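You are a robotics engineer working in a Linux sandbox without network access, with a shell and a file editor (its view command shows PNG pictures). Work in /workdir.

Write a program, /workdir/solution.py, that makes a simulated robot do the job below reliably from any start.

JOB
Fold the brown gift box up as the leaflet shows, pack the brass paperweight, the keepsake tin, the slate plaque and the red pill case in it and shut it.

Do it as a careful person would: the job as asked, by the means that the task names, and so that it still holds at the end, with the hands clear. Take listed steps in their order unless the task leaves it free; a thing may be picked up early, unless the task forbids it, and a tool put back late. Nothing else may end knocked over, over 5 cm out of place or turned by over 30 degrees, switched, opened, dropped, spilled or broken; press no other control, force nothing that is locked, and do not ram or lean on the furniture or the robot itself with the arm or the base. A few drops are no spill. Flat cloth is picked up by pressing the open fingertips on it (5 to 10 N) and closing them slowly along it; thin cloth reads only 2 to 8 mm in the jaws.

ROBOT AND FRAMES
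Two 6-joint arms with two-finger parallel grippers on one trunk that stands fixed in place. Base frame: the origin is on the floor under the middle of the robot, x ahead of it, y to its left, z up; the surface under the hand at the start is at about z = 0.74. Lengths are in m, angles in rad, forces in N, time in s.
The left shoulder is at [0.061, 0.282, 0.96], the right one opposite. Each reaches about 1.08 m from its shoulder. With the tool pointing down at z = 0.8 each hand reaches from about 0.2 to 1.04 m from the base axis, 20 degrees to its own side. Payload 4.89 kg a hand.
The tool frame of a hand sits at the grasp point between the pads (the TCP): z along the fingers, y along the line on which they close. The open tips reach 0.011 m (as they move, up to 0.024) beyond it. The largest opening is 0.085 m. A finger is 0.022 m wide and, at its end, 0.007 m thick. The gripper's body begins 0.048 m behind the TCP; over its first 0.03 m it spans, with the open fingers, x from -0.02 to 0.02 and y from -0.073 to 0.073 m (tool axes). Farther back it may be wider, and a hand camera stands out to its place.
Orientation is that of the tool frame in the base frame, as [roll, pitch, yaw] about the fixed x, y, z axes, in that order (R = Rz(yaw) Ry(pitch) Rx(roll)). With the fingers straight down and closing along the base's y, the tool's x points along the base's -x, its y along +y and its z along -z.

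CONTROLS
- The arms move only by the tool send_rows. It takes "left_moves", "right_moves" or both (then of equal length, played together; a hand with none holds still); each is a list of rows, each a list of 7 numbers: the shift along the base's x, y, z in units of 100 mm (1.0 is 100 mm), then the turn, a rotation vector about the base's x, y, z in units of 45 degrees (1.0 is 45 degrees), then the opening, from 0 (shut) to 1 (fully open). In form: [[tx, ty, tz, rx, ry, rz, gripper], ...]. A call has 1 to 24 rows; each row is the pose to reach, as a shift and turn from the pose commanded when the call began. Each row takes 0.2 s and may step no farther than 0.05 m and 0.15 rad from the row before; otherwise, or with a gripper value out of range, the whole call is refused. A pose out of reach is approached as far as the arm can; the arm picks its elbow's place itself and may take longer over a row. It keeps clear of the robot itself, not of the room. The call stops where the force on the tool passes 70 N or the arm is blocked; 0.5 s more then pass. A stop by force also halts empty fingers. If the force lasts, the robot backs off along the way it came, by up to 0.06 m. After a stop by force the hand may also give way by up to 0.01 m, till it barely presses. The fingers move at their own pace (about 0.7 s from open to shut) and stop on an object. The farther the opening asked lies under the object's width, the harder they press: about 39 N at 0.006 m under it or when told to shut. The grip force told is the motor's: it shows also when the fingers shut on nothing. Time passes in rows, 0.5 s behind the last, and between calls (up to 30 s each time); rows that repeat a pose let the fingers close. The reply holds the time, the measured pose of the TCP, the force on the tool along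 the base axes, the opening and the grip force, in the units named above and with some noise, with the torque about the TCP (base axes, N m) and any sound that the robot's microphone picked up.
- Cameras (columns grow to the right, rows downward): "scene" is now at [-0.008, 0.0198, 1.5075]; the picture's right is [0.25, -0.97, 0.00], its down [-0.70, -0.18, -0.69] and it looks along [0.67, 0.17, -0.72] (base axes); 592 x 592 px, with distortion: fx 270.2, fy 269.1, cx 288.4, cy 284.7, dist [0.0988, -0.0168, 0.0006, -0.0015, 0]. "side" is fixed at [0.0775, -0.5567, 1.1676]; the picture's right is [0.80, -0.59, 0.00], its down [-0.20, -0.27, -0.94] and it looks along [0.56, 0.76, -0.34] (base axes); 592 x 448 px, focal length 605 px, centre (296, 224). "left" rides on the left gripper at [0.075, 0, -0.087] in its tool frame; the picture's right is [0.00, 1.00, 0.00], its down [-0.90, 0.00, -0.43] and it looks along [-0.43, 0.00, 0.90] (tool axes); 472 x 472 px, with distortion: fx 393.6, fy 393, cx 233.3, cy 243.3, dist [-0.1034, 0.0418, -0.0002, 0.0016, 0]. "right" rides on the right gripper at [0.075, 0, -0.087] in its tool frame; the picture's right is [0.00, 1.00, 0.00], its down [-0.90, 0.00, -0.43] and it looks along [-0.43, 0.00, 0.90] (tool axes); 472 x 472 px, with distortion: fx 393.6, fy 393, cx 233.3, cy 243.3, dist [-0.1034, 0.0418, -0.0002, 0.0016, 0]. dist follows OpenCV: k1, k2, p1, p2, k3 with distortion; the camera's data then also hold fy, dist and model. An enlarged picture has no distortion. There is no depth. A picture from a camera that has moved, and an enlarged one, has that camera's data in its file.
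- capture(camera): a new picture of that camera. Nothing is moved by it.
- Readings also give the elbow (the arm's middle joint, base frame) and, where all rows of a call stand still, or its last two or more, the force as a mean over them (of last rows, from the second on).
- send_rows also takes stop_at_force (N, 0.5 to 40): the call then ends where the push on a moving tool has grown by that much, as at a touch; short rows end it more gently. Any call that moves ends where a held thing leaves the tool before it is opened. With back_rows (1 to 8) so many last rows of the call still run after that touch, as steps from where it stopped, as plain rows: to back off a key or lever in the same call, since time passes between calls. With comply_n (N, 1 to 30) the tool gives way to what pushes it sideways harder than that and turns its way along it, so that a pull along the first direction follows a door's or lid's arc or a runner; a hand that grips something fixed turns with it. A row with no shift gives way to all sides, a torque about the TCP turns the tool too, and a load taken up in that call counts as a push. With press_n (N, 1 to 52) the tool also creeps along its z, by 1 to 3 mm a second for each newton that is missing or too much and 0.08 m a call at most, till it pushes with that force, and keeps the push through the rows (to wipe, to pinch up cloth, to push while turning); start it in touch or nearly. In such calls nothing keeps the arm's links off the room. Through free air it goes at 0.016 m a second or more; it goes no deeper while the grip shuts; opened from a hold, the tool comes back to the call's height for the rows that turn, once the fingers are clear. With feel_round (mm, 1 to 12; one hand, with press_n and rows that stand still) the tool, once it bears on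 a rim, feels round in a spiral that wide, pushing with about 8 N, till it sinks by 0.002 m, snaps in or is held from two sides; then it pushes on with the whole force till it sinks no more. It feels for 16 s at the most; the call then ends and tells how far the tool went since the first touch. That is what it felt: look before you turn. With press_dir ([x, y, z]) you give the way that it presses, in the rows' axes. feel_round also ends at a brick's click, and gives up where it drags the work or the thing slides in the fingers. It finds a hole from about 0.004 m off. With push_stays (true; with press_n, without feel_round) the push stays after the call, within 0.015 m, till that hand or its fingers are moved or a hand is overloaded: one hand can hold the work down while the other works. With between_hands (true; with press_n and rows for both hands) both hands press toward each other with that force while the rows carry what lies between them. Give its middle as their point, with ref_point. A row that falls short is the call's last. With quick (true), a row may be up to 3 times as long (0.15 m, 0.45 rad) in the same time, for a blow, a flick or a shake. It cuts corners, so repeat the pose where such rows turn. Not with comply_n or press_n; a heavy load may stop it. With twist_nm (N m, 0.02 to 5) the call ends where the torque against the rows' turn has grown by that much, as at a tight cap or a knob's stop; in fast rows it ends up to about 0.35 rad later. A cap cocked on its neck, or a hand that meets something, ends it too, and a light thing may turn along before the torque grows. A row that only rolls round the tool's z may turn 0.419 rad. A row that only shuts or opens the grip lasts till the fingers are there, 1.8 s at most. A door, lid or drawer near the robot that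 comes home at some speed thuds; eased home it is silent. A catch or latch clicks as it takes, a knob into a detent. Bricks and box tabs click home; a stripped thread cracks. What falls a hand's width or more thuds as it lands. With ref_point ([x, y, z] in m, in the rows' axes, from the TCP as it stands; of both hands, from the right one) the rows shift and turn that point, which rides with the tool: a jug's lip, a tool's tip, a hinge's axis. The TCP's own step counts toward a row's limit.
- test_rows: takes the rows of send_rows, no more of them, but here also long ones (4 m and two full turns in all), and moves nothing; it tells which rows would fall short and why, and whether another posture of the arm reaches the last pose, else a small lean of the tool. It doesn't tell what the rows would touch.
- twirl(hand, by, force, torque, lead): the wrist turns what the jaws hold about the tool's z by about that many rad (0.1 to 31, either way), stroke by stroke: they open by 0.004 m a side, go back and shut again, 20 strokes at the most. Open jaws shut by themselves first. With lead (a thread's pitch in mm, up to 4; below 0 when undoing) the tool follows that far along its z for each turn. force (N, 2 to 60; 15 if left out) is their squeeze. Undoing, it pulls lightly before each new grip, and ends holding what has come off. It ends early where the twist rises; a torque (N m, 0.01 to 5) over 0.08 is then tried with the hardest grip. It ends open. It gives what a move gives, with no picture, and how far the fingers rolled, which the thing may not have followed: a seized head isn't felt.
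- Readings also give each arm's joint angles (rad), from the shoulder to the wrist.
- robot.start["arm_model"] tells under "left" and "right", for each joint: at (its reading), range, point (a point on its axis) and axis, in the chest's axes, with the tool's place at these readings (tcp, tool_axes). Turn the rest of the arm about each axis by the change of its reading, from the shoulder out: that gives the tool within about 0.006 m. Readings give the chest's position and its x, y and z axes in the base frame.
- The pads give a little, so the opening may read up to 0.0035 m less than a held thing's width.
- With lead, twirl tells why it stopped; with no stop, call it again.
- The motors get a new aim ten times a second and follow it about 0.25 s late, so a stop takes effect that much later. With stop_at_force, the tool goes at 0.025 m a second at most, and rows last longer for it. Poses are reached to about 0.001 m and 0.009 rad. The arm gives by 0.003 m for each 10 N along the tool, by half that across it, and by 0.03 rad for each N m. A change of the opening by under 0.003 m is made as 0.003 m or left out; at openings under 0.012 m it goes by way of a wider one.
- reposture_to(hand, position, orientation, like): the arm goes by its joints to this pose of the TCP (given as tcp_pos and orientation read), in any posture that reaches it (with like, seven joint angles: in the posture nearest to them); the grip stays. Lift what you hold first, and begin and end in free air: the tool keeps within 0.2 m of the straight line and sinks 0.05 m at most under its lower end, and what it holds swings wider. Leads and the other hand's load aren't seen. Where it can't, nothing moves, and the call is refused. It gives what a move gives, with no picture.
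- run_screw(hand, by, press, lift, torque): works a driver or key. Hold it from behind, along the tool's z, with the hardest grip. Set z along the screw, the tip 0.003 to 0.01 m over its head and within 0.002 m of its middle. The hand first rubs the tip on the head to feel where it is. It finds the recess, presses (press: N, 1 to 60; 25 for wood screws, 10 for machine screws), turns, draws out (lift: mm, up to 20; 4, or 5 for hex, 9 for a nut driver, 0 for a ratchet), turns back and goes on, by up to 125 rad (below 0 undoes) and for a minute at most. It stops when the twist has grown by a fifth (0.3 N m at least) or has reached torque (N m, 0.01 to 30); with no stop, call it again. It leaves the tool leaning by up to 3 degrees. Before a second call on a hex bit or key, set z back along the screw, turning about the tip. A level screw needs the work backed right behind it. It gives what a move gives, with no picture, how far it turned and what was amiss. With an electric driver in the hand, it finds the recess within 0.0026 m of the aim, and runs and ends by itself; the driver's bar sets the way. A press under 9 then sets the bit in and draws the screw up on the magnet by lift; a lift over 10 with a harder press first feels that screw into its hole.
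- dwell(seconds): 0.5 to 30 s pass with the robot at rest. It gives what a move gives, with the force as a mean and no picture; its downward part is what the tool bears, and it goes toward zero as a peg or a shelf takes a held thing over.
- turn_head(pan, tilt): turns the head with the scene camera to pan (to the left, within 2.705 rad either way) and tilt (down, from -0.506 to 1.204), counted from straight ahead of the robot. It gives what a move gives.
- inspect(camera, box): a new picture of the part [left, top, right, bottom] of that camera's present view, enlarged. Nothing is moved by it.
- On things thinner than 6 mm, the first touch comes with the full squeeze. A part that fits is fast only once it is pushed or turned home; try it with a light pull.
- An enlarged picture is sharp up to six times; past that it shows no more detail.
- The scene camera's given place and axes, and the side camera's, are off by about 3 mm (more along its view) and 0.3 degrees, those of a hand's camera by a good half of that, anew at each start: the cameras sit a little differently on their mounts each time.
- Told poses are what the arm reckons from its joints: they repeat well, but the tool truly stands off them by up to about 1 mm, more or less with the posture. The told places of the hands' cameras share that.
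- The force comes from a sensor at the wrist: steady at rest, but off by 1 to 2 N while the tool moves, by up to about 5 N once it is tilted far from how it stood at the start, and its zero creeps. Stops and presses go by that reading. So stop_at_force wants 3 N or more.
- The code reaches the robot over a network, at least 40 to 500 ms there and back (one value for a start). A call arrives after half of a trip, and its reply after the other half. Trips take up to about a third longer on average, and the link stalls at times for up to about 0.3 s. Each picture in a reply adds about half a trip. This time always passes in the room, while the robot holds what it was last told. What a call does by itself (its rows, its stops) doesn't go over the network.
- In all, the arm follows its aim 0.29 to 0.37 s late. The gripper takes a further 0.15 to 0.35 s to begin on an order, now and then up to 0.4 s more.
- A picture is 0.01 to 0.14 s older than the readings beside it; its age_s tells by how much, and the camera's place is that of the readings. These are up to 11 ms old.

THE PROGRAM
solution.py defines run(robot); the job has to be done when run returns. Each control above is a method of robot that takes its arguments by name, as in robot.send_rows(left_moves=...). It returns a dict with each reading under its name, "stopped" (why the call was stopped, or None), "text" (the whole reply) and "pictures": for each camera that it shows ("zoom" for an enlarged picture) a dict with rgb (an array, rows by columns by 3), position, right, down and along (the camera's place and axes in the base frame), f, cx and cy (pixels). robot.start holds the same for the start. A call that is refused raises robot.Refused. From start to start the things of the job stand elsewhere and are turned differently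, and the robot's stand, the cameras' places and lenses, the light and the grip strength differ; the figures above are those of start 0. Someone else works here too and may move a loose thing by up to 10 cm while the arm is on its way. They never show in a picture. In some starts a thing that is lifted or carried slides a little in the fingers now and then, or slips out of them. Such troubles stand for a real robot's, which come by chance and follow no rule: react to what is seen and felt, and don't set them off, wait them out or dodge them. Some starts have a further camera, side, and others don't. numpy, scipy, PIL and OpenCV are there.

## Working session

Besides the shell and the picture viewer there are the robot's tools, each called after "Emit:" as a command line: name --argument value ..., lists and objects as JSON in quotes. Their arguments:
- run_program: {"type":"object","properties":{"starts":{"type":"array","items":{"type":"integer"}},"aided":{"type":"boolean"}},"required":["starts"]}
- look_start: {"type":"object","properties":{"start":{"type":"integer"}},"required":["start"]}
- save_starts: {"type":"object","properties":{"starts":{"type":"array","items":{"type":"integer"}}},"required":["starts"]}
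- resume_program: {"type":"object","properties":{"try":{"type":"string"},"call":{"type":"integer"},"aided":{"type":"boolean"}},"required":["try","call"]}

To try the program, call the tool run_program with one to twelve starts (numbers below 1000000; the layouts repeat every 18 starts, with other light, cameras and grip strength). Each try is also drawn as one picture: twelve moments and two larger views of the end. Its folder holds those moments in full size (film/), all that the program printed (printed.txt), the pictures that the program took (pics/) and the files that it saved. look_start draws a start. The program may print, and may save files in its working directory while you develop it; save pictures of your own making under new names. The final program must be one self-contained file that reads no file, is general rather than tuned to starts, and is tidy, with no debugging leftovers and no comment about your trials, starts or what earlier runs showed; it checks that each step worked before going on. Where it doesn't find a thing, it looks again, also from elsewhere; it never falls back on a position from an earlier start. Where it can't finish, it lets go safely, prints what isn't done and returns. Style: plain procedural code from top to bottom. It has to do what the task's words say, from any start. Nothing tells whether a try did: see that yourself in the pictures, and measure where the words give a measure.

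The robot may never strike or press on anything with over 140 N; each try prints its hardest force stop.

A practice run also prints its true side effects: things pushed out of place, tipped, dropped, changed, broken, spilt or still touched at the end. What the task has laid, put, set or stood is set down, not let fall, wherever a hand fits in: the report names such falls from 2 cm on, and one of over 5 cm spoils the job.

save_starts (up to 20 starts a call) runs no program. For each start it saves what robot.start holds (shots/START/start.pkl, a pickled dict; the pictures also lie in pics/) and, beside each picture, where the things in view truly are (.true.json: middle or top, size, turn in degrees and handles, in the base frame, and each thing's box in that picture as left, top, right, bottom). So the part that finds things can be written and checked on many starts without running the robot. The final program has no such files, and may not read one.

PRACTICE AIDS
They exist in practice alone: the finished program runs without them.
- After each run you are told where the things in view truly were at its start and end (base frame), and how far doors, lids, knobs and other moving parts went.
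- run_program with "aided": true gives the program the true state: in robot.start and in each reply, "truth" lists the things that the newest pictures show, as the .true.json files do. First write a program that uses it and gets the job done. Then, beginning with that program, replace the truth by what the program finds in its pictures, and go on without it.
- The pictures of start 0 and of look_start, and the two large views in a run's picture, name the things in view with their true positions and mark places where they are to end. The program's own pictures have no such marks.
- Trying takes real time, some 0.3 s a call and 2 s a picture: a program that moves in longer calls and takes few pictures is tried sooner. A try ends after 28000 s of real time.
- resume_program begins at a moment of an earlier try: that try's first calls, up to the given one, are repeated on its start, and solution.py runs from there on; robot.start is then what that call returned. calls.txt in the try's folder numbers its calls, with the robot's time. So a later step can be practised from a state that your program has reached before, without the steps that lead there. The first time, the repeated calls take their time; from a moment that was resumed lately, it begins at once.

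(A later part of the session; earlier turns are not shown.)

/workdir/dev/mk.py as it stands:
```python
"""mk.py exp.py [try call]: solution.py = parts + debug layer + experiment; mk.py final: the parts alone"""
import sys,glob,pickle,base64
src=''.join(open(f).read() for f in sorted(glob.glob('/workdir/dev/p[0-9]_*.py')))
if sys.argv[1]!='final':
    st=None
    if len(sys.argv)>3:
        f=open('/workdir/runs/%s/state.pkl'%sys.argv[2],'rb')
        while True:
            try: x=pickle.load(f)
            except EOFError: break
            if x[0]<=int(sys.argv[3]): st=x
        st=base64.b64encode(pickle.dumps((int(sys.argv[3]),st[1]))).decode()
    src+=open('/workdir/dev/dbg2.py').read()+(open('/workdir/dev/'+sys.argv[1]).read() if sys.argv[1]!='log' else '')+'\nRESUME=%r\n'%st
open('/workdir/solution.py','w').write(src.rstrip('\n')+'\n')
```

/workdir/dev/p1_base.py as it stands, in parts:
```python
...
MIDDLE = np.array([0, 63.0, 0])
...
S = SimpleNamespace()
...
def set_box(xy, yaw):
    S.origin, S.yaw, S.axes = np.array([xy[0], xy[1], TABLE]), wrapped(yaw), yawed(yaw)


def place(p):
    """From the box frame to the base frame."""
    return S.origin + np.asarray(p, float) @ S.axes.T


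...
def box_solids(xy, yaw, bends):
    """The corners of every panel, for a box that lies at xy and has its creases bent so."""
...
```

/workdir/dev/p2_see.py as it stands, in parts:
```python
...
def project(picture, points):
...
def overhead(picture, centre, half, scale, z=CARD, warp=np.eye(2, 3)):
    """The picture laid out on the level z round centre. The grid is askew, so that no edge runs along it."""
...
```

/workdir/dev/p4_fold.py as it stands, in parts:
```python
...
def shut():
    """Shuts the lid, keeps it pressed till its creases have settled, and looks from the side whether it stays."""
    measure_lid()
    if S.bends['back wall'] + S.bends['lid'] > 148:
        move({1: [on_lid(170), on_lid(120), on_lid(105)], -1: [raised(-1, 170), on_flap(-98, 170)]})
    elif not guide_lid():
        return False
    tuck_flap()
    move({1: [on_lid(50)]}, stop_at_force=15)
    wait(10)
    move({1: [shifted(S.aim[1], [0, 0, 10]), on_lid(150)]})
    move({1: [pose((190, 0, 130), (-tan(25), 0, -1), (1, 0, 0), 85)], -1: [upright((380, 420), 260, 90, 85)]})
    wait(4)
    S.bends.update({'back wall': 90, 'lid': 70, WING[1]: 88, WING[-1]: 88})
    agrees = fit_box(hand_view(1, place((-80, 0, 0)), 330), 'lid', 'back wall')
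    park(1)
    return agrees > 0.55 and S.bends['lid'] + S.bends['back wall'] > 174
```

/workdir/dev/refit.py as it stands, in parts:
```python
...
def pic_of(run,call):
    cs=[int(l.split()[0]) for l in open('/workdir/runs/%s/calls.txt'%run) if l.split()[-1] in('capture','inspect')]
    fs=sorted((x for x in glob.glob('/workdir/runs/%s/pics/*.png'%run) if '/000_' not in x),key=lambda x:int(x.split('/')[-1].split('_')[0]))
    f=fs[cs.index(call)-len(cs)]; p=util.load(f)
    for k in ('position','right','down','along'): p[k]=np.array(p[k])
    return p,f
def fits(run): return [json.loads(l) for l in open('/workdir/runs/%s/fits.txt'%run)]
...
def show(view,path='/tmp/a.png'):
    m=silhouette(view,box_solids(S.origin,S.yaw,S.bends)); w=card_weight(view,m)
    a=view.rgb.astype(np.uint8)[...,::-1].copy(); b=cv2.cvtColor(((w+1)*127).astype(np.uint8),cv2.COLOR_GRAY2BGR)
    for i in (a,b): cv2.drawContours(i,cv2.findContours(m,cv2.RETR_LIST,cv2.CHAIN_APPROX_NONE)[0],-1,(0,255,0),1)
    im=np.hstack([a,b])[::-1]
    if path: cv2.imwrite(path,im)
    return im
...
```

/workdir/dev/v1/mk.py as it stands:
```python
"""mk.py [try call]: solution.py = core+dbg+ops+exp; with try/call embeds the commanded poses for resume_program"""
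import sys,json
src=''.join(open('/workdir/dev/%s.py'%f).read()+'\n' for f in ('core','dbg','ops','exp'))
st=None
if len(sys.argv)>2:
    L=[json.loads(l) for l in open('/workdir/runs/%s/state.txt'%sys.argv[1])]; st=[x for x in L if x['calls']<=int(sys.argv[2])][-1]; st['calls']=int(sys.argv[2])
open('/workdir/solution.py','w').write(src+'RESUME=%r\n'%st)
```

```bash
cd /workdir; cat > /tmp/sh.py <<'EOF'
import sys; A=sys.argv[1:]; sys.argv=sys.argv[:1]
__name__='x'
exec(open('/workdir/dev/refit.py').read())
rows=[]
for run in A:
    F=fits(run); last=F[-1]; prev=[f for f in F if f['call']<last['call']][-1]; ims=[]
    for ft,c,h in ((prev,MIDDLE,310),(last,(-80,0,0),330)):
        p,f=pic_of(run,ft['call']); set_box(ft['true'][:2],ft['true'][2]); S.bends=dict(ft['bends'])
        if ft is last: S.bends.update({'lid':92,'back wall':90})
        else: S.bends.update({'lid':0,'back wall':35.5})
        v=overhead(p,place(c),h,1.0); im=show(v,None); n=im.shape[0]
        ims.append(cv2.resize(im,(700,350),interpolation=cv2.INTER_AREA))
    rows.append(np.hstack(ims))
cv2.imwrite('/tmp/a.png',np.vstack(rows))
EOF
python3 /tmp/sh.py 065_start135 065_start128 065_start138
```

```text
(no output)
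```

View /tmp/a.png

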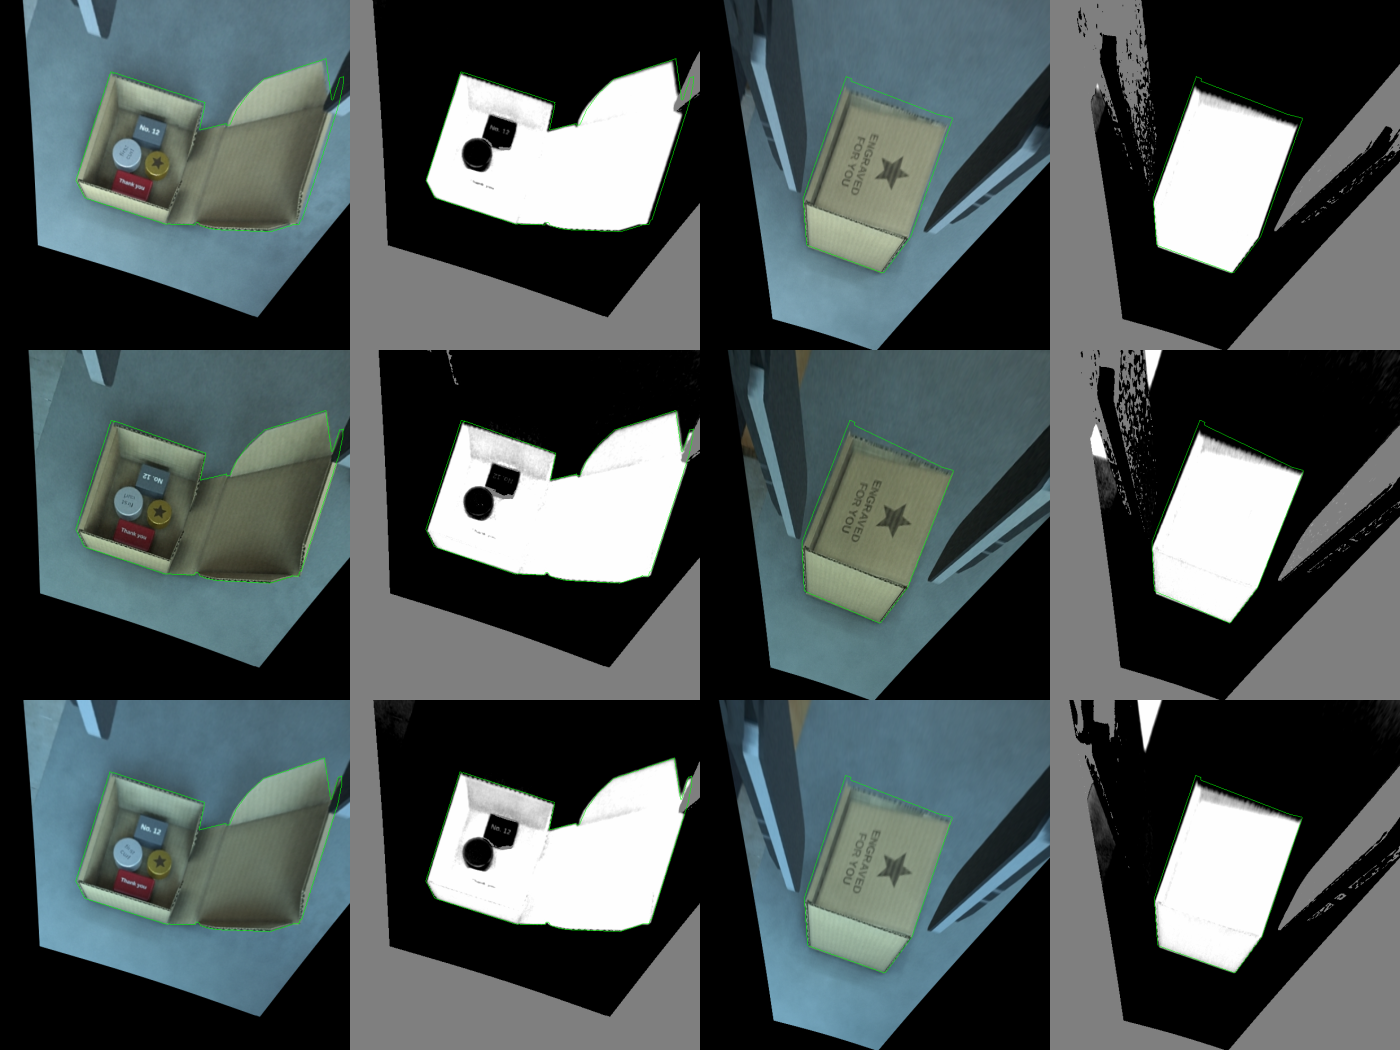

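```bash
cd /workdir; cat > /tmp/sh2.py <<'EOF'
import sys; A=sys.argv[1:]; sys.argv=sys.argv[:1]
__name__='x'
exec(open('/workdir/dev/refit.py').read())
rows=[]
for run in A:
    F=fits(run); last=F[-1]; prev=[f for f in F if f['call']<last['call']][-1]; ims=[]
    for ft in (prev,last):
        p,f=pic_of(run,ft['call']); set_box(ft['true'][:2],ft['true'][2]); S.bends=dict(ft['bends'])
        if ft is last: S.bends.update({'lid':93,'back wall':89.5})
        else: S.bends.update({'lid':0,'back wall':35.5})
        im=cv2.resize(np.ascontiguousarray(np.asarray(p['rgb'],np.uint8)[...,::-1]),None,fx=2,fy=2,interpolation=cv2.INTER_CUBIC)
        P=[project(p,c) for c in box_solids(S.origin,S.yaw,S.bends)]
        for q in P:
            for x in q: cv2.circle(im,tuple(int(round(a*2+.5)) for a in x),1,(0,0,255),-1)
        c=(np.vstack(P).min(0)+np.vstack(P).max(0)).astype(int); w=420 if ft is prev else 260
        ims.append(cv2.getRectSubPix(im,(2*w,480),(float(c[0]),float(c[1]))))
    rows.append(np.hstack(ims))
cv2.imwrite('/tmp/a.png',np.vstack(rows))
EOF
python3 /tmp/sh2.py 065_start135 065_start128
```

```text
(no output)
```

View /tmp/a.png

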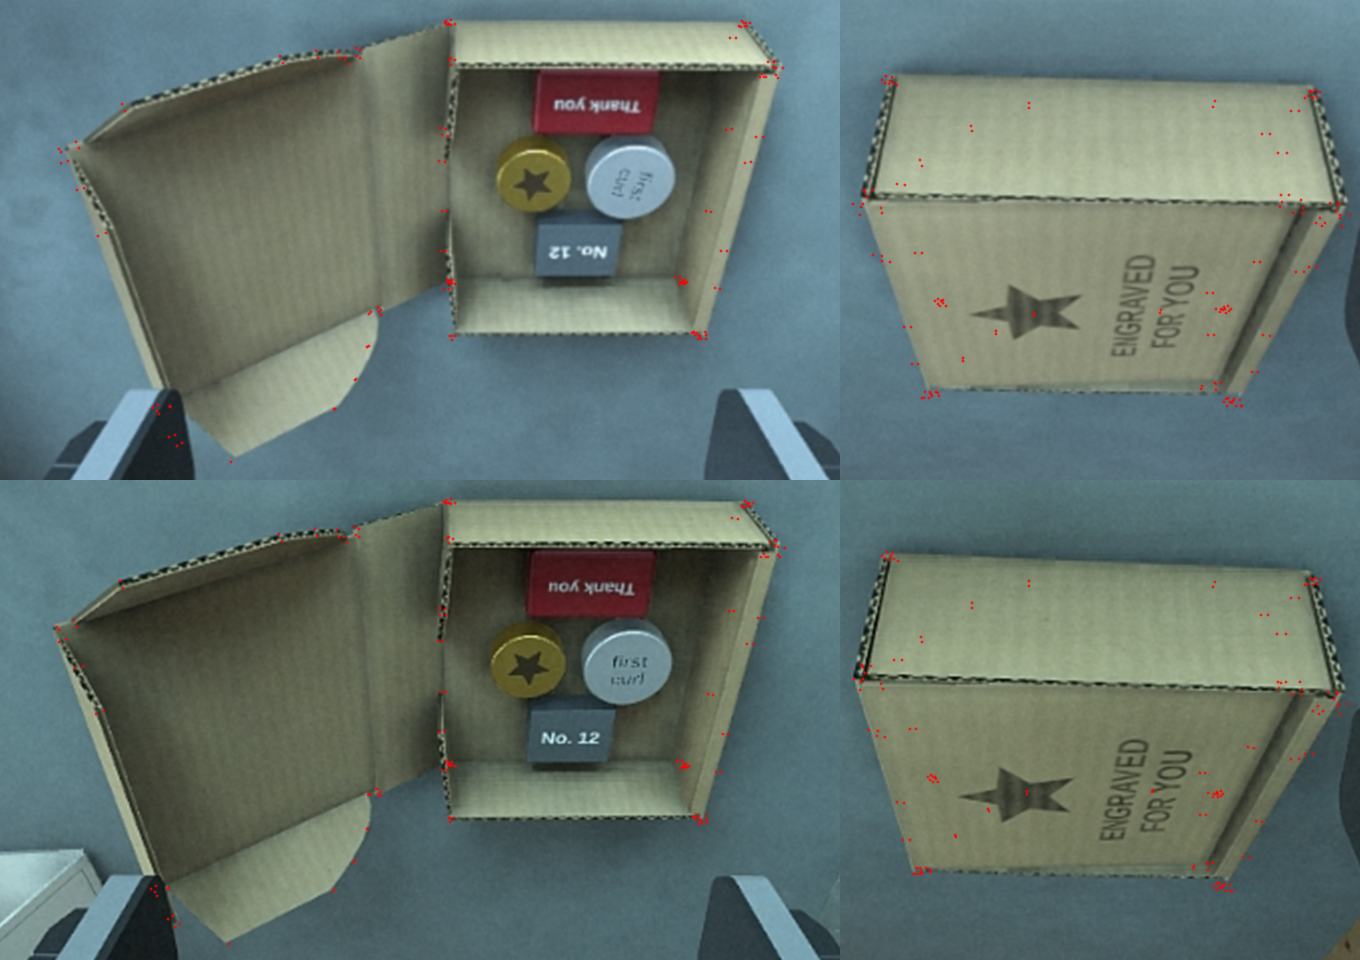

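```bash
cd /workdir; sed -i 's/return agrees > 0.55 and/return agrees > 0.35 and/' dev/p4_fold.py; python3 dev/mk.py final; python3 - <<'EOF'
import ast,re
src=open('solution.py').read(); t=ast.parse(src)
print(len(src.split('\n')),'lines; longest',max(map(len,src.split('\n'))))
names=[n.name for n in t.body if isinstance(n,ast.FunctionDef)]+[x.id for n in t.body if isinstance(n,ast.Assign) for x in n.targets if isinstance(x,ast.Name)]
print('unused',[n for n in names if len(re.findall(r'\b%s\b'%n,src))<2]); print('dups',{n for n in names if names.count(n)>1})
print('S attrs',{a:src.count('S.'+a) for a in sorted(set(re.findall(r'\bS\.(\w+)',src)))})
print([l for l in src.split('\n') if re.search(r'open\(|truth|pickle|debug|trial|start \d|run \d',l)])
EOF
python3 -m pyflakes solution.py 2>&1 | head; grep -n '#' solution.py; sed -n '/^def press_tabs/,/^def roll_front/p;/^def on_wing/,/^# -----/p' solution.py
```

```text
1239 lines; longest 130
unused ['run']
dups set()
S attrs {'aim': 31, 'axes': 10, 'bends': 50, 'built': 9, 'carrier': 8, 'clicked': 7, 'gifts': 33, 'hand_error': 3, 'lens': 4, 'origin': 15, 'packed': 6, 'picture': 3, 'pressing': 4, 'reply': 9, 'robot': 8, 'table': 5, 'warp': 3, 'yaw': 16}
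['                trial = score(values + step)', '                if trial > best:', '                    values, best = values + step, trial']
python3.13: No module named pyflakes
22:# Each panel: the panel it hangs on, a point of their crease, the way out from it, and its outline.
23:# The floor and the back wall each count their bend from the table, about the crease between them.
41:# Each gift: length, width, height, and its place (u, v) in the box.
49:# Where the middle of the blank is turned, and where the floor lies for folding the body and the lid.
55:# The upright axis of each arm, and how far from it a hand that points straight down can work.
62:# ---------------------------------------------------------------- geometry
126:# ---------------------------------------------------------------- moving the hands
275:# ---------------------------------------------------------------- seeing
562:# ---------------------------------------------------------------- handling the gifts
755:# ---------------------------------------------------------------- laying the blank straight
803:# ---------------------------------------------------------------- folding the body
1008:# ---------------------------------------------------------------- folding and shutting the lid
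1171:# ---------------------------------------------------------------- the job
def press_tabs():
    """Presses on the rolled wall. The right hand's pinch leads the tabs, but has to ease for the wall to sink."""
    top = leaning(-1, -55, -70.4, 57, 22)
    move({-1: [raised(-1, 110), over(top, 110)]})
    move({-1: [shifted(top, [1, 0, 6])]})
    press(-1, 52)
    for _ in range(3):
        work(1, [opened(S.aim[1], 16)])
        wait(1 if S.clicked else 3)
        if S.clicked:
            break
        work(1, [opened(S.aim[1], 0)])
        wait(0.5)
    move({-1: [shifted(top, [0, 0, 10]), over(top, 120)]})


def roll_front():
def on_wing(s, back, lid, wing, out=0):
    """Hand s on the outside of its wing, with the back wall, the lid and the wing bent so."""
    back = min(back, 93)
    slope, under = back + lid, 25 * sin(wing)
    return pose((s * (83.5 + 25 * cos(wing) + out), 76.5 + 51.8 * cos(back) + 112 * cos(slope) - under * sin(slope),
                 CARD / 2 + 51.8 * sin(back) + 112 * sin(slope) + under * cos(slope)),
                (-s * tan(28), 0, -1), (s, 0, 0), dx=-11)


def on_lid(z):
    return pose((30, -35, z), (-0.15, 0, -1), (1, 0, 0))


def on_flap(v, z):
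    return pose((-50, v, z), (tan(25), tan(17), -1), (-1, 0, 0))


def measure_lid():
    """Finds how the lid stands. The head camera looks square on it, so the right hand's has to tell its slope."""
    def fitted(lid):
        set_box(*lies)
        S.bends['lid'] = lid
        return fit_box(view, 'back wall')

    park(*HAND)
    S.bends.update({'back wall': 45, 'lid': 20, WING[1]: 52, WING[-1]: 52})
    track_box('lid', 'back wall')
    move({1: [raised(1, 260), pose((145, 80, 310), (-tan(15), 0, -1), (1, 0, 0), 85)]})
    lies, view = (S.origin, S.yaw), hand_view(1, place(MIDDLE), 310)
    fitted(max(range(0, 97, 8), key=fitted))


def guide_lid():
    """Carries the lid over by its wings, till they are inside the walls.

    The fingertips rise under the slanting wings, which settle on them, and squeeze them in once they bear the lid.
    """
    def carried(here, goal):
        return {s: [on_wing(s, *bends) for bends in np.linspace(here, goal, 6)] for s in HAND}

    back, lid = S.bends['back wall'], S.bends['lid']
    under = back - 5, lid, 52
    stages = (back + 25, lid, 54), (back + 45, lid, 98), (93, max(lid, 32), 98), (93, 64, 98)
    start = {s: on_wing(s, *under, out=35) for s in HAND}
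    move({s: [raised(s, 160), over(start[s], 160), start[s]] for s in HAND})
    free = force(1) - force(-1)
    move(carried(under, stages[0]))
    for here, goal in zip(stages, stages[1:]):
        move(carried(here, goal))
        if (force(1) - force(-1) - free) @ S.axes[:, 0] < 3:
            move({s: [on_wing(s, *goal, out=45), over(on_wing(s, *goal, out=45), 190)] for s in HAND})
            return False
    aside = {s: on_wing(s, *stages[-1], out=15) for s in HAND}
    move({1: [aside[1], over(aside[1], 170), on_lid(150), on_lid(120), on_lid(105)]})
    move({-1: [aside[-1], shifted(aside[-1], S.axes @ [0, -62, 0])]})
    return True


def tuck_flap():
    """The left hand holds the flap in while the right one lowers the lid, so that it passes inside the front wall."""
    move({-1: [on_flap(v, 79) for v in (-98, -86, -77, -68.5)]})
    move({1: [on_lid(z) for z in np.linspace(101, 80, 5)], -1: [on_flap(-69.5, z) for z in np.linspace(77, 68, 5)]})
    move({-1: [on_flap(-85, 80), pose((-150, -85, 120), (tan(25), 0, -1), (-1, 0, 0))]})


def shut():
    """Shuts the lid, keeps it pressed till its creases have settled, and looks from the side whether it stays."""
    measure_lid()
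    if S.bends['back wall'] + S.bends['lid'] > 148:
        move({1: [on_lid(170), on_lid(120), on_lid(105)], -1: [raised(-1, 170), on_flap(-98, 170)]})
    elif not guide_lid():
        return False
    tuck_flap()
    move({1: [on_lid(50)]}, stop_at_force=15)
    wait(10)
    move({1: [shifted(S.aim[1], [0, 0, 10]), on_lid(150)]})
    move({1: [pose((190, 0, 130), (-tan(25), 0, -1), (1, 0, 0), 85)], -1: [upright((380, 420), 260, 90, 85)]})
    wait(4)
    S.bends.update({'back wall': 90, 'lid': 70, WING[1]: 88, WING[-1]: 88})
    agrees = fit_box(hand_view(1, place((-80, 0, 0)), 330), 'lid', 'back wall')
    park(1)
    return agrees > 0.35 and S.bends['lid'] + S.bends['back wall'] > 174

# ---------------------------------------------------------------- the job
```

```bash
cd /workdir && cp solution.py dev/good_066.py && mkdir -p dev/v5 && cp dev/p[0-9]_*.py dev/v5/ && wc -l solution.py && grep -n "truth\|open(\|spy\|savez\|imwrite" solution.py; python3 -c "import ast;ast.parse(open('solution.py').read());print('ok')"; ls runs | tail -5
```

```text
1238 solution.py
ok
065_start137
065_start138
065_start139
065_start140
065_start141
```

Emit:
run_program --starts '[147,148,149,150,151,152,153,154,155,156,157,158]'

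```text
start 147: the program ran to its end; ended at 670 s after 336 calls; force stops 0; side effects: none; picture: runs/066_start147/film.png
truly, at the start (base frame, m): brown gift box middle [0.671, 0.169, 0.741], turned 116.0 degrees; brass paperweight middle [0.793, -0.126, 0.748], turned 146.0 degrees; brown gift box inside top [0.67, 0.169, 0.743], turned 116.0 degrees; keepsake tin middle [0.837, -0.003, 0.749], turned 65.0 degrees; slate plaque middle [0.697, -0.046, 0.748], turned 5.0 degrees; red pill case middle [0.668, -0.135, 0.748], turned 134.0 degrees; brown gift box right back ear middle [0.531, 0.225, 0.741], turned to 0.0 degrees (shut 90.0, open 0.0); brown gift box right side middle [0.622, 0.27, 0.741], turned to -0.0 degrees (shut 90.0, open 0.0); brown gift box back wall middle [0.579, 0.125, 0.741], turned to -0.0 degrees (shut 90.0, open 0.0); brown gift box left lid wing middle [0.534, -0.011, 0.741], turned to 0.0 degrees (shut 90.0, open 0.0); blue column middle [0.598, -0.36, 0.767], turned -90.0 degrees; brown gift box right lid wing middle [0.445, 0.172, 0.741], turned to 0.0 degrees (shut 90.0, open 0.0); brown gift box lid middle [0.492, 0.082, 0.741], turned to 0.0 degrees (shut 90.0, open 0.0); brown gift box right front ear middle [0.714, 0.315, 0.741], turned to -0.0 degrees (shut 90.0, open 0.0); brown gift box front wall middle [0.763, 0.214, 0.741], turned to -0.0 degrees (shut 90.0, open 0.0); gold star middle [0.488, -0.38, 0.77], turned -90.0 degrees
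truly, at the end (base frame, m): brown gift box middle [0.467, 0.057, 0.741], turned -92.0 degrees; brass paperweight middle [0.496, 0.057, 0.751], turned 95.0 degrees; brown gift box inside top [0.468, 0.057, 0.743], turned -92.0 degrees; keepsake tin middle [0.441, 0.058, 0.752], turned -17.0 degrees; slate plaque middle [0.47, 0.107, 0.751], turned -1.0 degrees; red pill case middle [0.467, 0.008, 0.751], turned 178.0 degrees; gold star middle [0.488, -0.38, 0.77], turned -90.0 degrees; blue column middle [0.598, -0.36, 0.767], turned -90.0 degrees; brown gift box right side middle [0.464, -0.03, 0.767], turned to 89.5 degrees (shut 90.0, open 0.0); brown gift box right lid wing middle [0.467, -0.026, 0.77], turned to 87.9 degrees (shut 90.0, open 0.0); brown gift box left side middle [0.469, 0.144, 0.767], turned to 89.7 degrees (shut 90.0, open 0.0); brown gift box left lid wing middle [0.472, 0.14, 0.77], turned to 87.9 degrees (shut 90.0, open 0.0); silver collar middle [0.563, -0.42, 0.746], turned -90.0 degrees; brown gift box right back ear middle [0.538, -0.003, 0.767], turned to 89.6 degrees (shut 90.0, open 0.0); brown gift box right front ear middle [0.392, 0.002, 0.767], turned to 89.6 degrees (shut 90.0, open 0.0); brown gift box left back ear middle [0.542, 0.113, 0.767], turned to 89.6 degrees (shut 90.0, open 0.0)
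truly, parts that move: brown gift box right back ear turns from 90 (shut) to 0 (open) degrees: 0 at the start, -27.8 to 145 on the way, 89.6 at the end; brown gift box right side turns from 90 (shut) to 0 (open) degrees: -0 at the start, -0 to 146.2 on the way, 89.5 at the end; brown gift box back wall turns from 90 (shut) to 0 (open) degrees: -0 at the start, -1.1 to 89.8 on the way, 89.8 at the end; brown gift box left lid wing turns from 90 (shut) to 0 (open) degrees: 0 at the start, 0 to 97.6 on the way, 87.9 at the end; brown gift box right lid wing turns from 90 (shut) to 0 (open) degrees: 0 at the start, 0 to 96.3 on the way, 87.9 at the end; brown gift box lid turns from 90 (shut) to 0 (open) degrees: 0 at the start, 0 to 92.2 on the way, 92.2 at the end; brown gift box right front ear turns from 90 (shut) to 0 (open) degrees: -0 at the start, -27.8 to 146.4 on the way, 89.6 at the end; brown gift box front wall turns from 90 (shut) to 0 (open) degrees: -0 at the start, -0 to 90.6 on the way, 89.4 at the end
The box is folded, packed and shut.

start 148: the program ran to its end; ended at 816 s after 330 calls; force stops 0; side effects: none; picture: runs/066_start148/film.png
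truly, at the start (base frame, m): brown gift box middle [0.645, 0.179, 0.741], turned 1.0 degrees; brass paperweight middle [0.843, -0.082, 0.748], turned 97.0 degrees; brown gift box inside top [0.645, 0.181, 0.743], turned 1.0 degrees; keepsake tin middle [0.502, 0.002, 0.749], turned -24.0 degrees; slate plaque middle [0.726, -0.11, 0.748], turned -36.0 degrees; red pill case middle [0.7, -0.221, 0.748], turned 68.0 degrees; brown gift box right lid wing middle [0.743, 0.383, 0.741], turned to 0.0 degrees (shut 90.0, open 0.0); brown gift box lid middle [0.642, 0.378, 0.741], turned to 0.0 degrees (shut 90.0, open 0.0); box leaflet middle [0.918, 0.431, 0.873], turned -89.0 degrees; brown gift box right back ear middle [0.755, 0.283, 0.741], turned to 0.0 degrees (shut 90.0, open 0.0); brown gift box back wall middle [0.643, 0.281, 0.741], turned to -0.0 degrees (shut 90.0, open 0.0); brown gift box lid flap middle [0.64, 0.471, 0.741], turned to 0.0 degrees (shut 90.0, open 0.0); brown gift box left lid wing middle [0.54, 0.38, 0.741], turned to 0.0 degrees (shut 90.0, open 0.0); blue column middle [0.598, -0.46, 0.767], turned -90.0 degrees; brown gift box right side middle [0.757, 0.181, 0.741], turned to -0.0 degrees (shut 90.0, open 0.0); brown gift box left back ear middle [0.531, 0.279, 0.741], turned to 0.0 degrees (shut 90.0, open 0.0)
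truly, at the end (base frame, m): brown gift box middle [0.467, 0.055, 0.741], turned -92.0 degrees; brass paperweight middle [0.496, 0.055, 0.751], turned 18.0 degrees; brown gift box inside top [0.469, 0.055, 0.743], turned -92.0 degrees; keepsake tin middle [0.442, 0.056, 0.752], turned -105.0 degrees; slate plaque middle [0.469, 0.105, 0.751], turned -2.0 degrees; red pill case middle [0.466, 0.007, 0.751], turned -1.0 degrees; brown gift box right side middle [0.464, -0.032, 0.767], turned to 89.7 degrees (shut 90.0, open 0.0); brown gift box right lid wing middle [0.467, -0.028, 0.77], turned to 87.9 degrees (shut 90.0, open 0.0); brown gift box left side middle [0.47, 0.141, 0.767], turned to 90.0 degrees (shut 90.0, open 0.0); brown gift box left lid wing middle [0.473, 0.137, 0.77], turned to 88.0 degrees (shut 90.0, open 0.0); brown gift box right back ear middle [0.539, -0.006, 0.767], turned to 89.6 degrees (shut 90.0, open 0.0); brown gift box right front ear middle [0.392, 0.0, 0.767], turned to 89.6 degrees (shut 90.0, open 0.0); gold star middle [0.488, -0.48, 0.77], turned -90.0 degrees; blue column middle [0.598, -0.46, 0.767], turned -90.0 degrees; brown gift box left back ear middle [0.542, 0.11, 0.767], turned to 89.6 degrees (shut 90.0, open 0.0); brown gift box left front ear middle [0.395, 0.114, 0.767], turned to 89.6 degrees (shut 90.0, open 0.0)
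truly, parts that move: brown gift box right lid wing turns from 90 (shut) to 0 (open) degrees: 0 at the start, 0 to 97 on the way, 87.9 at the end; brown gift box lid turns from 90 (shut) to 0 (open) degrees: 0 at the start, 0 to 93 on the way, 93 at the end; brown gift box right back ear turns from 90 (shut) to 0 (open) degrees: 0 at the start, -27.9 to 144.6 on the way, 89.6 at the end; brown gift box back wall turns from 90 (shut) to 0 (open) degrees: -0 at the start, -1.7 to 89.7 on the way, 89.7 at the end; brown gift box lid flap turns from 90 (shut) to 0 (open) degrees: 0 at the start, 0 to 153 on the way, 90.8 at the end; brown gift box left lid wing turns from 90 (shut) to 0 (open) degrees: 0 at the start, 0 to 99.8 on the way, 88 at the end; brown gift box right side turns from 90 (shut) to 0 (open) degrees: -0 at the start, -0 to 146.6 on the way, 89.7 at the end; brown gift box left back ear turns from 90 (shut) to 0 (open) degrees: 0 at the start, -27.9 to 143.5 on the way, 89.6 at the end
The box is folded, packed and shut.

start 149: the program ran to its end; ended at 748 s after 329 calls; force stops 0; side effects: none; picture: runs/066_start149/film.png
truly, at the start (base frame, m): brown gift box middle [0.594, 0.166, 0.741], turned 110.0 degrees; brass paperweight middle [0.632, -0.057, 0.748], turned 108.0 degrees; brown gift box inside top [0.593, 0.165, 0.743], turned 110.0 degrees; keepsake tin middle [0.715, -0.048, 0.749], turned -144.0 degrees; slate plaque middle [0.542, -0.07, 0.748], turned -64.0 degrees; red pill case middle [0.723, -0.151, 0.748], turned -179.0 degrees; blue column middle [0.548, -0.46, 0.767], turned -90.0 degrees; brown gift box front wall middle [0.69, 0.201, 0.741], turned to -0.0 degrees (shut 90.0, open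 0.0); brown gift box right side middle [0.556, 0.271, 0.741], turned to -0.0 degrees (shut 90.0, open 0.0); brown gift box wall top middle [0.718, 0.211, 0.741], turned to -0.0 degrees (shut 90.0, open 0.0); brown gift box right front ear middle [0.653, 0.306, 0.741], turned to -0.0 degrees (shut 90.0, open 0.0); brown gift box inner wall middle [0.744, 0.22, 0.741], turned to -0.0 degrees (shut 90.0, open 0.0); brown gift box back wall middle [0.498, 0.131, 0.741], turned to -0.0 degrees (shut 90.0, open 0.0); wide foot ring middle [0.598, -0.515, 0.747], turned -90.0 degrees; brown gift box left side middle [0.633, 0.061, 0.741], turned to -0.0 degrees (shut 90.0, open 0.0); brown gift box left front ear middle [0.729, 0.096, 0.741], turned to -0.0 degrees (shut 90.0, open 0.0)
truly, at the end (base frame, m): brown gift box middle [0.464, 0.054, 0.741], turned -92.0 degrees; brass paperweight middle [0.495, 0.054, 0.751], turned 76.0 degrees; brown gift box inside top [0.466, 0.054, 0.743], turned -92.0 degrees; keepsake tin middle [0.437, 0.056, 0.752], turned 166.0 degrees; slate plaque middle [0.467, 0.104, 0.751], turned -2.0 degrees; red pill case middle [0.463, 0.004, 0.751], turned 179.0 degrees; brown gift box right side middle [0.461, -0.033, 0.767], turned to 89.7 degrees (shut 90.0, open 0.0); brown gift box right lid wing middle [0.465, -0.029, 0.77], turned to 87.9 degrees (shut 90.0, open 0.0); brown gift box left side middle [0.467, 0.14, 0.767], turned to 89.9 degrees (shut 90.0, open 0.0); brown gift box left lid wing middle [0.47, 0.137, 0.77], turned to 88.0 degrees (shut 90.0, open 0.0); brown gift box right back ear middle [0.536, -0.007, 0.767], turned to 89.6 degrees (shut 90.0, open 0.0); blue column middle [0.548, -0.46, 0.767], turned -90.0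 degrees; brown gift box right front ear middle [0.389, -0.001, 0.767], turned to 89.6 degrees (shut 90.0, open 0.0); gold star middle [0.438, -0.48, 0.77], turned -90.0 degrees; brown gift box left back ear middle [0.54, 0.109, 0.767], turned to 89.6 degrees (shut 90.0, open 0.0); brown gift box left front ear middle [0.393, 0.114, 0.767], turned to 89.6 degrees (shut 90.0, open 0.0)
truly, parts that move: brown gift box front wall turns from 90 (shut) to 0 (open) degrees: -0 at the start, -0 to 90.5 on the way, 89.4 at the end; brown gift box right side turns from 90 (shut) to 0 (open) degrees: -0 at the start, -0 to 145.9 on the way, 89.7 at the end; brown gift box wall top turns from 90 (shut) to 0 (open) degrees: -0 at the start, -1.6 to 94.2 on the way, 91.1 at the end; brown gift box right front ear turns from 90 (shut) to 0 (open) degrees: -0 at the start, -27.1 to 145.6 on the way, 89.6 at the end; brown gift box inner wall turns from 90 (shut) to 0 (open) degrees: -0 at the start, -0 to 134.6 on the way, 88.1 at the end; brown gift box back wall turns from 90 (shut) to 0 (open) degrees: -0 at the start, -0.4 to 89.4 on the way, 89.4 at the end; brown gift box left side turns from 90 (shut) to 0 (open) degrees: -0 at the start, -0 to 147.2 on the way, 89.9 at the end; brown gift box left front ear turns from 90 (shut) to 0 (open) degrees: -0 at the start, -29.6 to 145.7 on the way, 89.6 at the end
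The box is folded, packed and shut.

start 150: the program ran to its end; ended at 713 s after 315 calls; force stops 0; side effects: none; picture: runs/066_start150/film.png
truly, at the start (base frame, m): brown gift box middle [0.656, 0.187, 0.741], turned 12.0 degrees; brass paperweight middle [0.608, -0.089, 0.748], turned -16.0 degrees; brown gift box inside top [0.656, 0.188, 0.743], turned 12.0 degrees; keepsake tin middle [0.499, -0.091, 0.749], turned -38.0 degrees; slate plaque middle [0.564, -0.179, 0.748], turned 74.0 degrees; red pill case middle [0.736, -0.256, 0.748], turned -38.0 degrees; brown gift box left side middle [0.547, 0.163, 0.741], turned to -0.0 degrees (shut 90.0, open 0.0); brown gift box back wall middle [0.635, 0.287, 0.741], turned to -0.0 degrees (shut 90.0, open 0.0); brown gift box left back ear middle [0.525, 0.263, 0.741], turned to 0.0 degrees (shut 90.0, open 0.0); brown gift box front wall middle [0.678, 0.087, 0.741], turned to -0.0 degrees (shut 90.0, open 0.0); brown gift box left front ear middle [0.568, 0.063, 0.741], turned to -0.0 degrees (shut 90.0, open 0.0); brown gift box right side middle [0.766, 0.21, 0.741], turned to -0.0 degrees (shut 90.0, open 0.0); brown gift box lid middle [0.614, 0.382, 0.741], turned to 0.0 degrees (shut 90.0, open 0.0); brown gift box wall top middle [0.684, 0.059, 0.741], turned to -0.0 degrees (shut 90.0, open 0.0); brown gift box left lid wing middle [0.514, 0.363, 0.741], turned to 0.0 degrees (shut 90.0, open 0.0); brown gift box right back ear middle [0.744, 0.31, 0.741], turned to 0.0 degrees (shut 90.0, open 0.0)
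truly, at the end (base frame, m): brown gift box middle [0.466, 0.057, 0.741], turned -91.0 degrees; brass paperweight middle [0.499, 0.056, 0.751], turned -98.0 degrees; brown gift box inside top [0.468, 0.057, 0.743], turned -91.0 degrees; keepsake tin middle [0.44, 0.059, 0.752], turned -88.0 degrees; slate plaque middle [0.469, 0.109, 0.751], turned -2.0 degrees; red pill case middle [0.465, 0.01, 0.751], turned -2.0 degrees; brown gift box right side middle [0.464, -0.03, 0.767], turned to 89.6 degrees (shut 90.0, open 0.0); brown gift box right lid wing middle [0.466, -0.026, 0.77], turned to 87.9 degrees (shut 90.0, open 0.0); brown gift box left side middle [0.468, 0.144, 0.767], turned to 89.8 degrees (shut 90.0, open 0.0); brown gift box left lid wing middle [0.471, 0.14, 0.77], turned to 87.9 degrees (shut 90.0, open 0.0); brown gift box right back ear middle [0.538, -0.003, 0.767], turned to 89.9 degrees (shut 90.0, open 0.0); brown gift box right front ear middle [0.391, 0.002, 0.767], turned to 89.6 degrees (shut 90.0, open 0.0); gold star middle [0.488, -0.48, 0.77], turned -90.0 degrees; blue column middle [0.598, -0.46, 0.767], turned -90.0 degrees; brown gift box left back ear middle [0.541, 0.113, 0.767], turned to 89.9 degrees (shut 90.0, open 0.0); brown gift box left front ear middle [0.394, 0.116, 0.767], turned to 89.6 degrees (shut 90.0, open 0.0)
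truly, parts that move: brown gift box left side turns from 90 (shut) to 0 (open) degrees: -0 at the start, -0 to 146.8 on the way, 89.8 at the end; brown gift box back wall turns from 90 (shut) to 0 (open) degrees: -0 at the start, -0.9 to 90.4 on the way, 90.4 at the end; brown gift box left back ear turns from 90 (shut) to 0 (open) degrees: 0 at the start, -27.9 to 145.3 on the way, 89.9 at the end; brown gift box front wall turns from 90 (shut) to 0 (open) degrees: -0 at the start, -0 to 90.5 on the way, 89.4 at the end; brown gift box left front ear turns from 90 (shut) to 0 (open) degrees: -0 at the start, -27.9 to 144.5 on the way, 89.6 at the end; brown gift box right side turns from 90 (shut) to 0 (open) degrees: -0 at the start, -0 to 146.1 on the way, 89.6 at the end; brown gift box lid turns from 90 (shut) to 0 (open) degrees: 0 at the start, 0 to 92.1 on the way, 92.1 at the end; brown gift box wall top turns from 90 (shut) to 0 (open) degrees: -0 at the start, -0.6 to 94.6 on the way, 91.5 at the end
The box is folded, packed and shut.

start 151: the program ran to its end; ended at 641 s after 327 calls; force stops 0; side effects: none; picture: runs/066_start151/film.png
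truly, at the start (base frame, m): brown gift box middle [0.525, 0.14, 0.741], turned 96.0 degrees; brass paperweight middle [0.77, -0.162, 0.748], turned -132.0 degrees; brown gift box inside top [0.523, 0.14, 0.743], turned 96.0 degrees; keepsake tin middle [0.471, -0.173, 0.749], turned -65.0 degrees; slate plaque middle [0.552, -0.158, 0.748], turned -92.0 degrees; red pill case middle [0.676, -0.092, 0.748], turned 101.0 degrees; brown gift box right side middle [0.513, 0.251, 0.741], turned to -0.0 degrees (shut 90.0, open 0.0); brown gift box right front ear middle [0.615, 0.262, 0.741], turned to -0.0 degrees (shut 90.0, open 0.0); brown gift box front wall middle [0.627, 0.151, 0.741], turned to -0.0 degrees (shut 90.0, open 0.0); brown gift box right back ear middle [0.412, 0.24, 0.741], turned to 0.0 degrees (shut 90.0, open 0.0); brown gift box wall top middle [0.655, 0.154, 0.741], turned to -0.0 degrees (shut 90.0, open 0.0); brown gift box inner wall middle [0.683, 0.157, 0.741], turned to -0.0 degrees (shut 90.0, open 0.0); brown gift box back wall middle [0.423, 0.129, 0.741], turned to -0.0 degrees (shut 90.0, open 0.0); blue column middle [0.548, -0.46, 0.767], turned -90.0 degrees; brown gift box left side middle [0.537, 0.028, 0.741], turned to -0.0 degrees (shut 90.0, open 0.0); brown gift box left front ear middle [0.639, 0.039, 0.741], turned to -0.0 degrees (shut 90.0, open 0.0)
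truly, at the end (base frame, m): brown gift box middle [0.469, 0.054, 0.741], turned -91.0 degrees; brass paperweight middle [0.5, 0.056, 0.751], turned 167.0 degrees; brown gift box inside top [0.471, 0.054, 0.743], turned -91.0 degrees; keepsake tin middle [0.444, 0.057, 0.752], turned -146.0 degrees; slate plaque middle [0.471, 0.106, 0.751], turned -2.0 degrees; red pill case middle [0.469, 0.007, 0.751], turned 179.0 degrees; brown gift box right side middle [0.467, -0.032, 0.767], turned to 89.6 degrees (shut 90.0, open 0.0); brown gift box right lid wing middle [0.471, -0.028, 0.77], turned to 87.9 degrees (shut 90.0, open 0.0); brown gift box left side middle [0.471, 0.141, 0.767], turned to 89.7 degrees (shut 90.0, open 0.0); brown gift box left lid wing middle [0.475, 0.137, 0.77], turned to 87.9 degrees (shut 90.0, open 0.0); brown gift box right back ear middle [0.541, -0.005, 0.767], turned to 89.6 degrees (shut 90.0, open 0.0); blue column middle [0.548, -0.46, 0.767], turned -90.0 degrees; brown gift box right front ear middle [0.395, -0.001, 0.767], turned to 89.6 degrees (shut 90.0, open 0.0); gold star middle [0.438, -0.48, 0.77], turned -90.0 degrees; brown gift box left back ear middle [0.544, 0.111, 0.767], turned to 89.5 degrees (shut 90.0, open 0.0); brown gift box left front ear middle [0.397, 0.113, 0.767], turned to 89.6 degrees (shut 90.0, open 0.0)
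truly, parts that move: brown gift box right side turns from 90 (shut) to 0 (open) degrees: -0 at the start, -0 to 146.7 on the way, 89.6 at the end; brown gift box right front ear turns from 90 (shut) to 0 (open) degrees: -0 at the start, -27.9 to 146.5 on the way, 89.6 at the end; brown gift box front wall turns from 90 (shut) to 0 (open) degrees: -0 at the start, -0 to 90.6 on the way, 89.5 at the end; brown gift box right back ear turns from 90 (shut) to 0 (open) degrees: 0 at the start, -27.9 to 143.6 on the way, 89.6 at the end; brown gift box wall top turns from 90 (shut) to 0 (open) degrees: -0 at the start, -1.6 to 86 on the way, 82.6 at the end; brown gift box inner wall turns from 90 (shut) to 0 (open) degrees: -0 at the start, -0 to 135.7 on the way, 96.5 at the end; brown gift box back wall turns from 90 (shut) to 0 (open) degrees: -0 at the start, -0.5 to 88.8 on the way, 88.8 at the end; brown gift box left side turns from 90 (shut) to 0 (open) degrees: -0 at the start, -0 to 145.8 on the way, 89.7 at the end
The box is folded, packed and shut.

start 152: the program ran to its end; ended at 651 s after 336 calls; force stops 0; side effects: none; picture: runs/066_start152/film.png
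truly, at the start (base frame, m): brown gift box middle [0.667, 0.101, 0.741], turned 102.0 degrees; brass paperweight middle [0.746, -0.282, 0.748], turned -160.0 degrees; brown gift box inside top [0.665, 0.101, 0.743], turned 102.0 degrees; keepsake tin middle [0.709, -0.199, 0.749], turned -119.0 degrees; slate plaque middle [0.841, -0.053, 0.748], turned 3.0 degrees; red pill case middle [0.517, -0.178, 0.748], turned -81.0 degrees; brown gift box right side middle [0.644, 0.211, 0.741], turned to -0.0 degrees (shut 90.0, open 0.0); brown gift box right back ear middle [0.544, 0.189, 0.741], turned to 0.0 degrees (shut 90.0, open 0.0); brown gift box back wall middle [0.567, 0.08, 0.741], turned to -0.0 degrees (shut 90.0, open 0.0); blue column middle [0.648, -0.51, 0.767], turned -90.0 degrees; brown gift box right front ear middle [0.744, 0.232, 0.741], turned to -0.0 degrees (shut 90.0, open 0.0); gold star middle [0.538, -0.53, 0.77], turned -90.0 degrees; brown gift box front wall middle [0.767, 0.122, 0.741], turned to -0.0 degrees (shut 90.0, open 0.0); brown gift box wall top middle [0.795, 0.128, 0.741], turned to -0.0 degrees (shut 90.0, open 0.0); brown gift box right lid wing middle [0.448, 0.158, 0.741], turned to 0.0 degrees (shut 90.0, open 0.0); brown gift box lid middle [0.472, 0.06, 0.741], turned to 0.0 degrees (shut 90.0, open 0.0)
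truly, at the end (base frame, m): brown gift box middle [0.469, 0.056, 0.741], turned -91.0 degrees; brass paperweight middle [0.5, 0.059, 0.751], turned 119.0 degrees; brown gift box inside top [0.471, 0.056, 0.743], turned -91.0 degrees; keepsake tin middle [0.444, 0.059, 0.752], turned 160.0 degrees; slate plaque middle [0.471, 0.11, 0.751], turned -2.0 degrees; red pill case middle [0.47, 0.009, 0.751], turned -2.0 degrees; brown gift box right side middle [0.467, -0.03, 0.767], turned to 89.5 degrees (shut 90.0, open 0.0); brown gift box right lid wing middle [0.471, -0.027, 0.77], turned to 87.9 degrees (shut 90.0, open 0.0); brown gift box left side middle [0.471, 0.143, 0.767], turned to 89.5 degrees (shut 90.0, open 0.0); brown gift box left lid wing middle [0.474, 0.139, 0.77], turned to 87.9 degrees (shut 90.0, open 0.0); brown gift box right back ear middle [0.541, -0.004, 0.767], turned to 89.7 degrees (shut 90.0, open 0.0); brown gift box right front ear middle [0.395, 0.001, 0.767], turned to 89.6 degrees (shut 90.0, open 0.0); brown gift box left back ear middle [0.544, 0.113, 0.767], turned to 89.6 degrees (shut 90.0, open 0.0); brown gift box left front ear middle [0.397, 0.115, 0.767], turned to 89.6 degrees (shut 90.0, open 0.0); brown gift box lid middle [0.475, 0.056, 0.79], turned to 93.0 degrees (shut 90.0, open 0.0); wheel guard middle [0.618, 0.635, 0.773], turned 0.0 degrees
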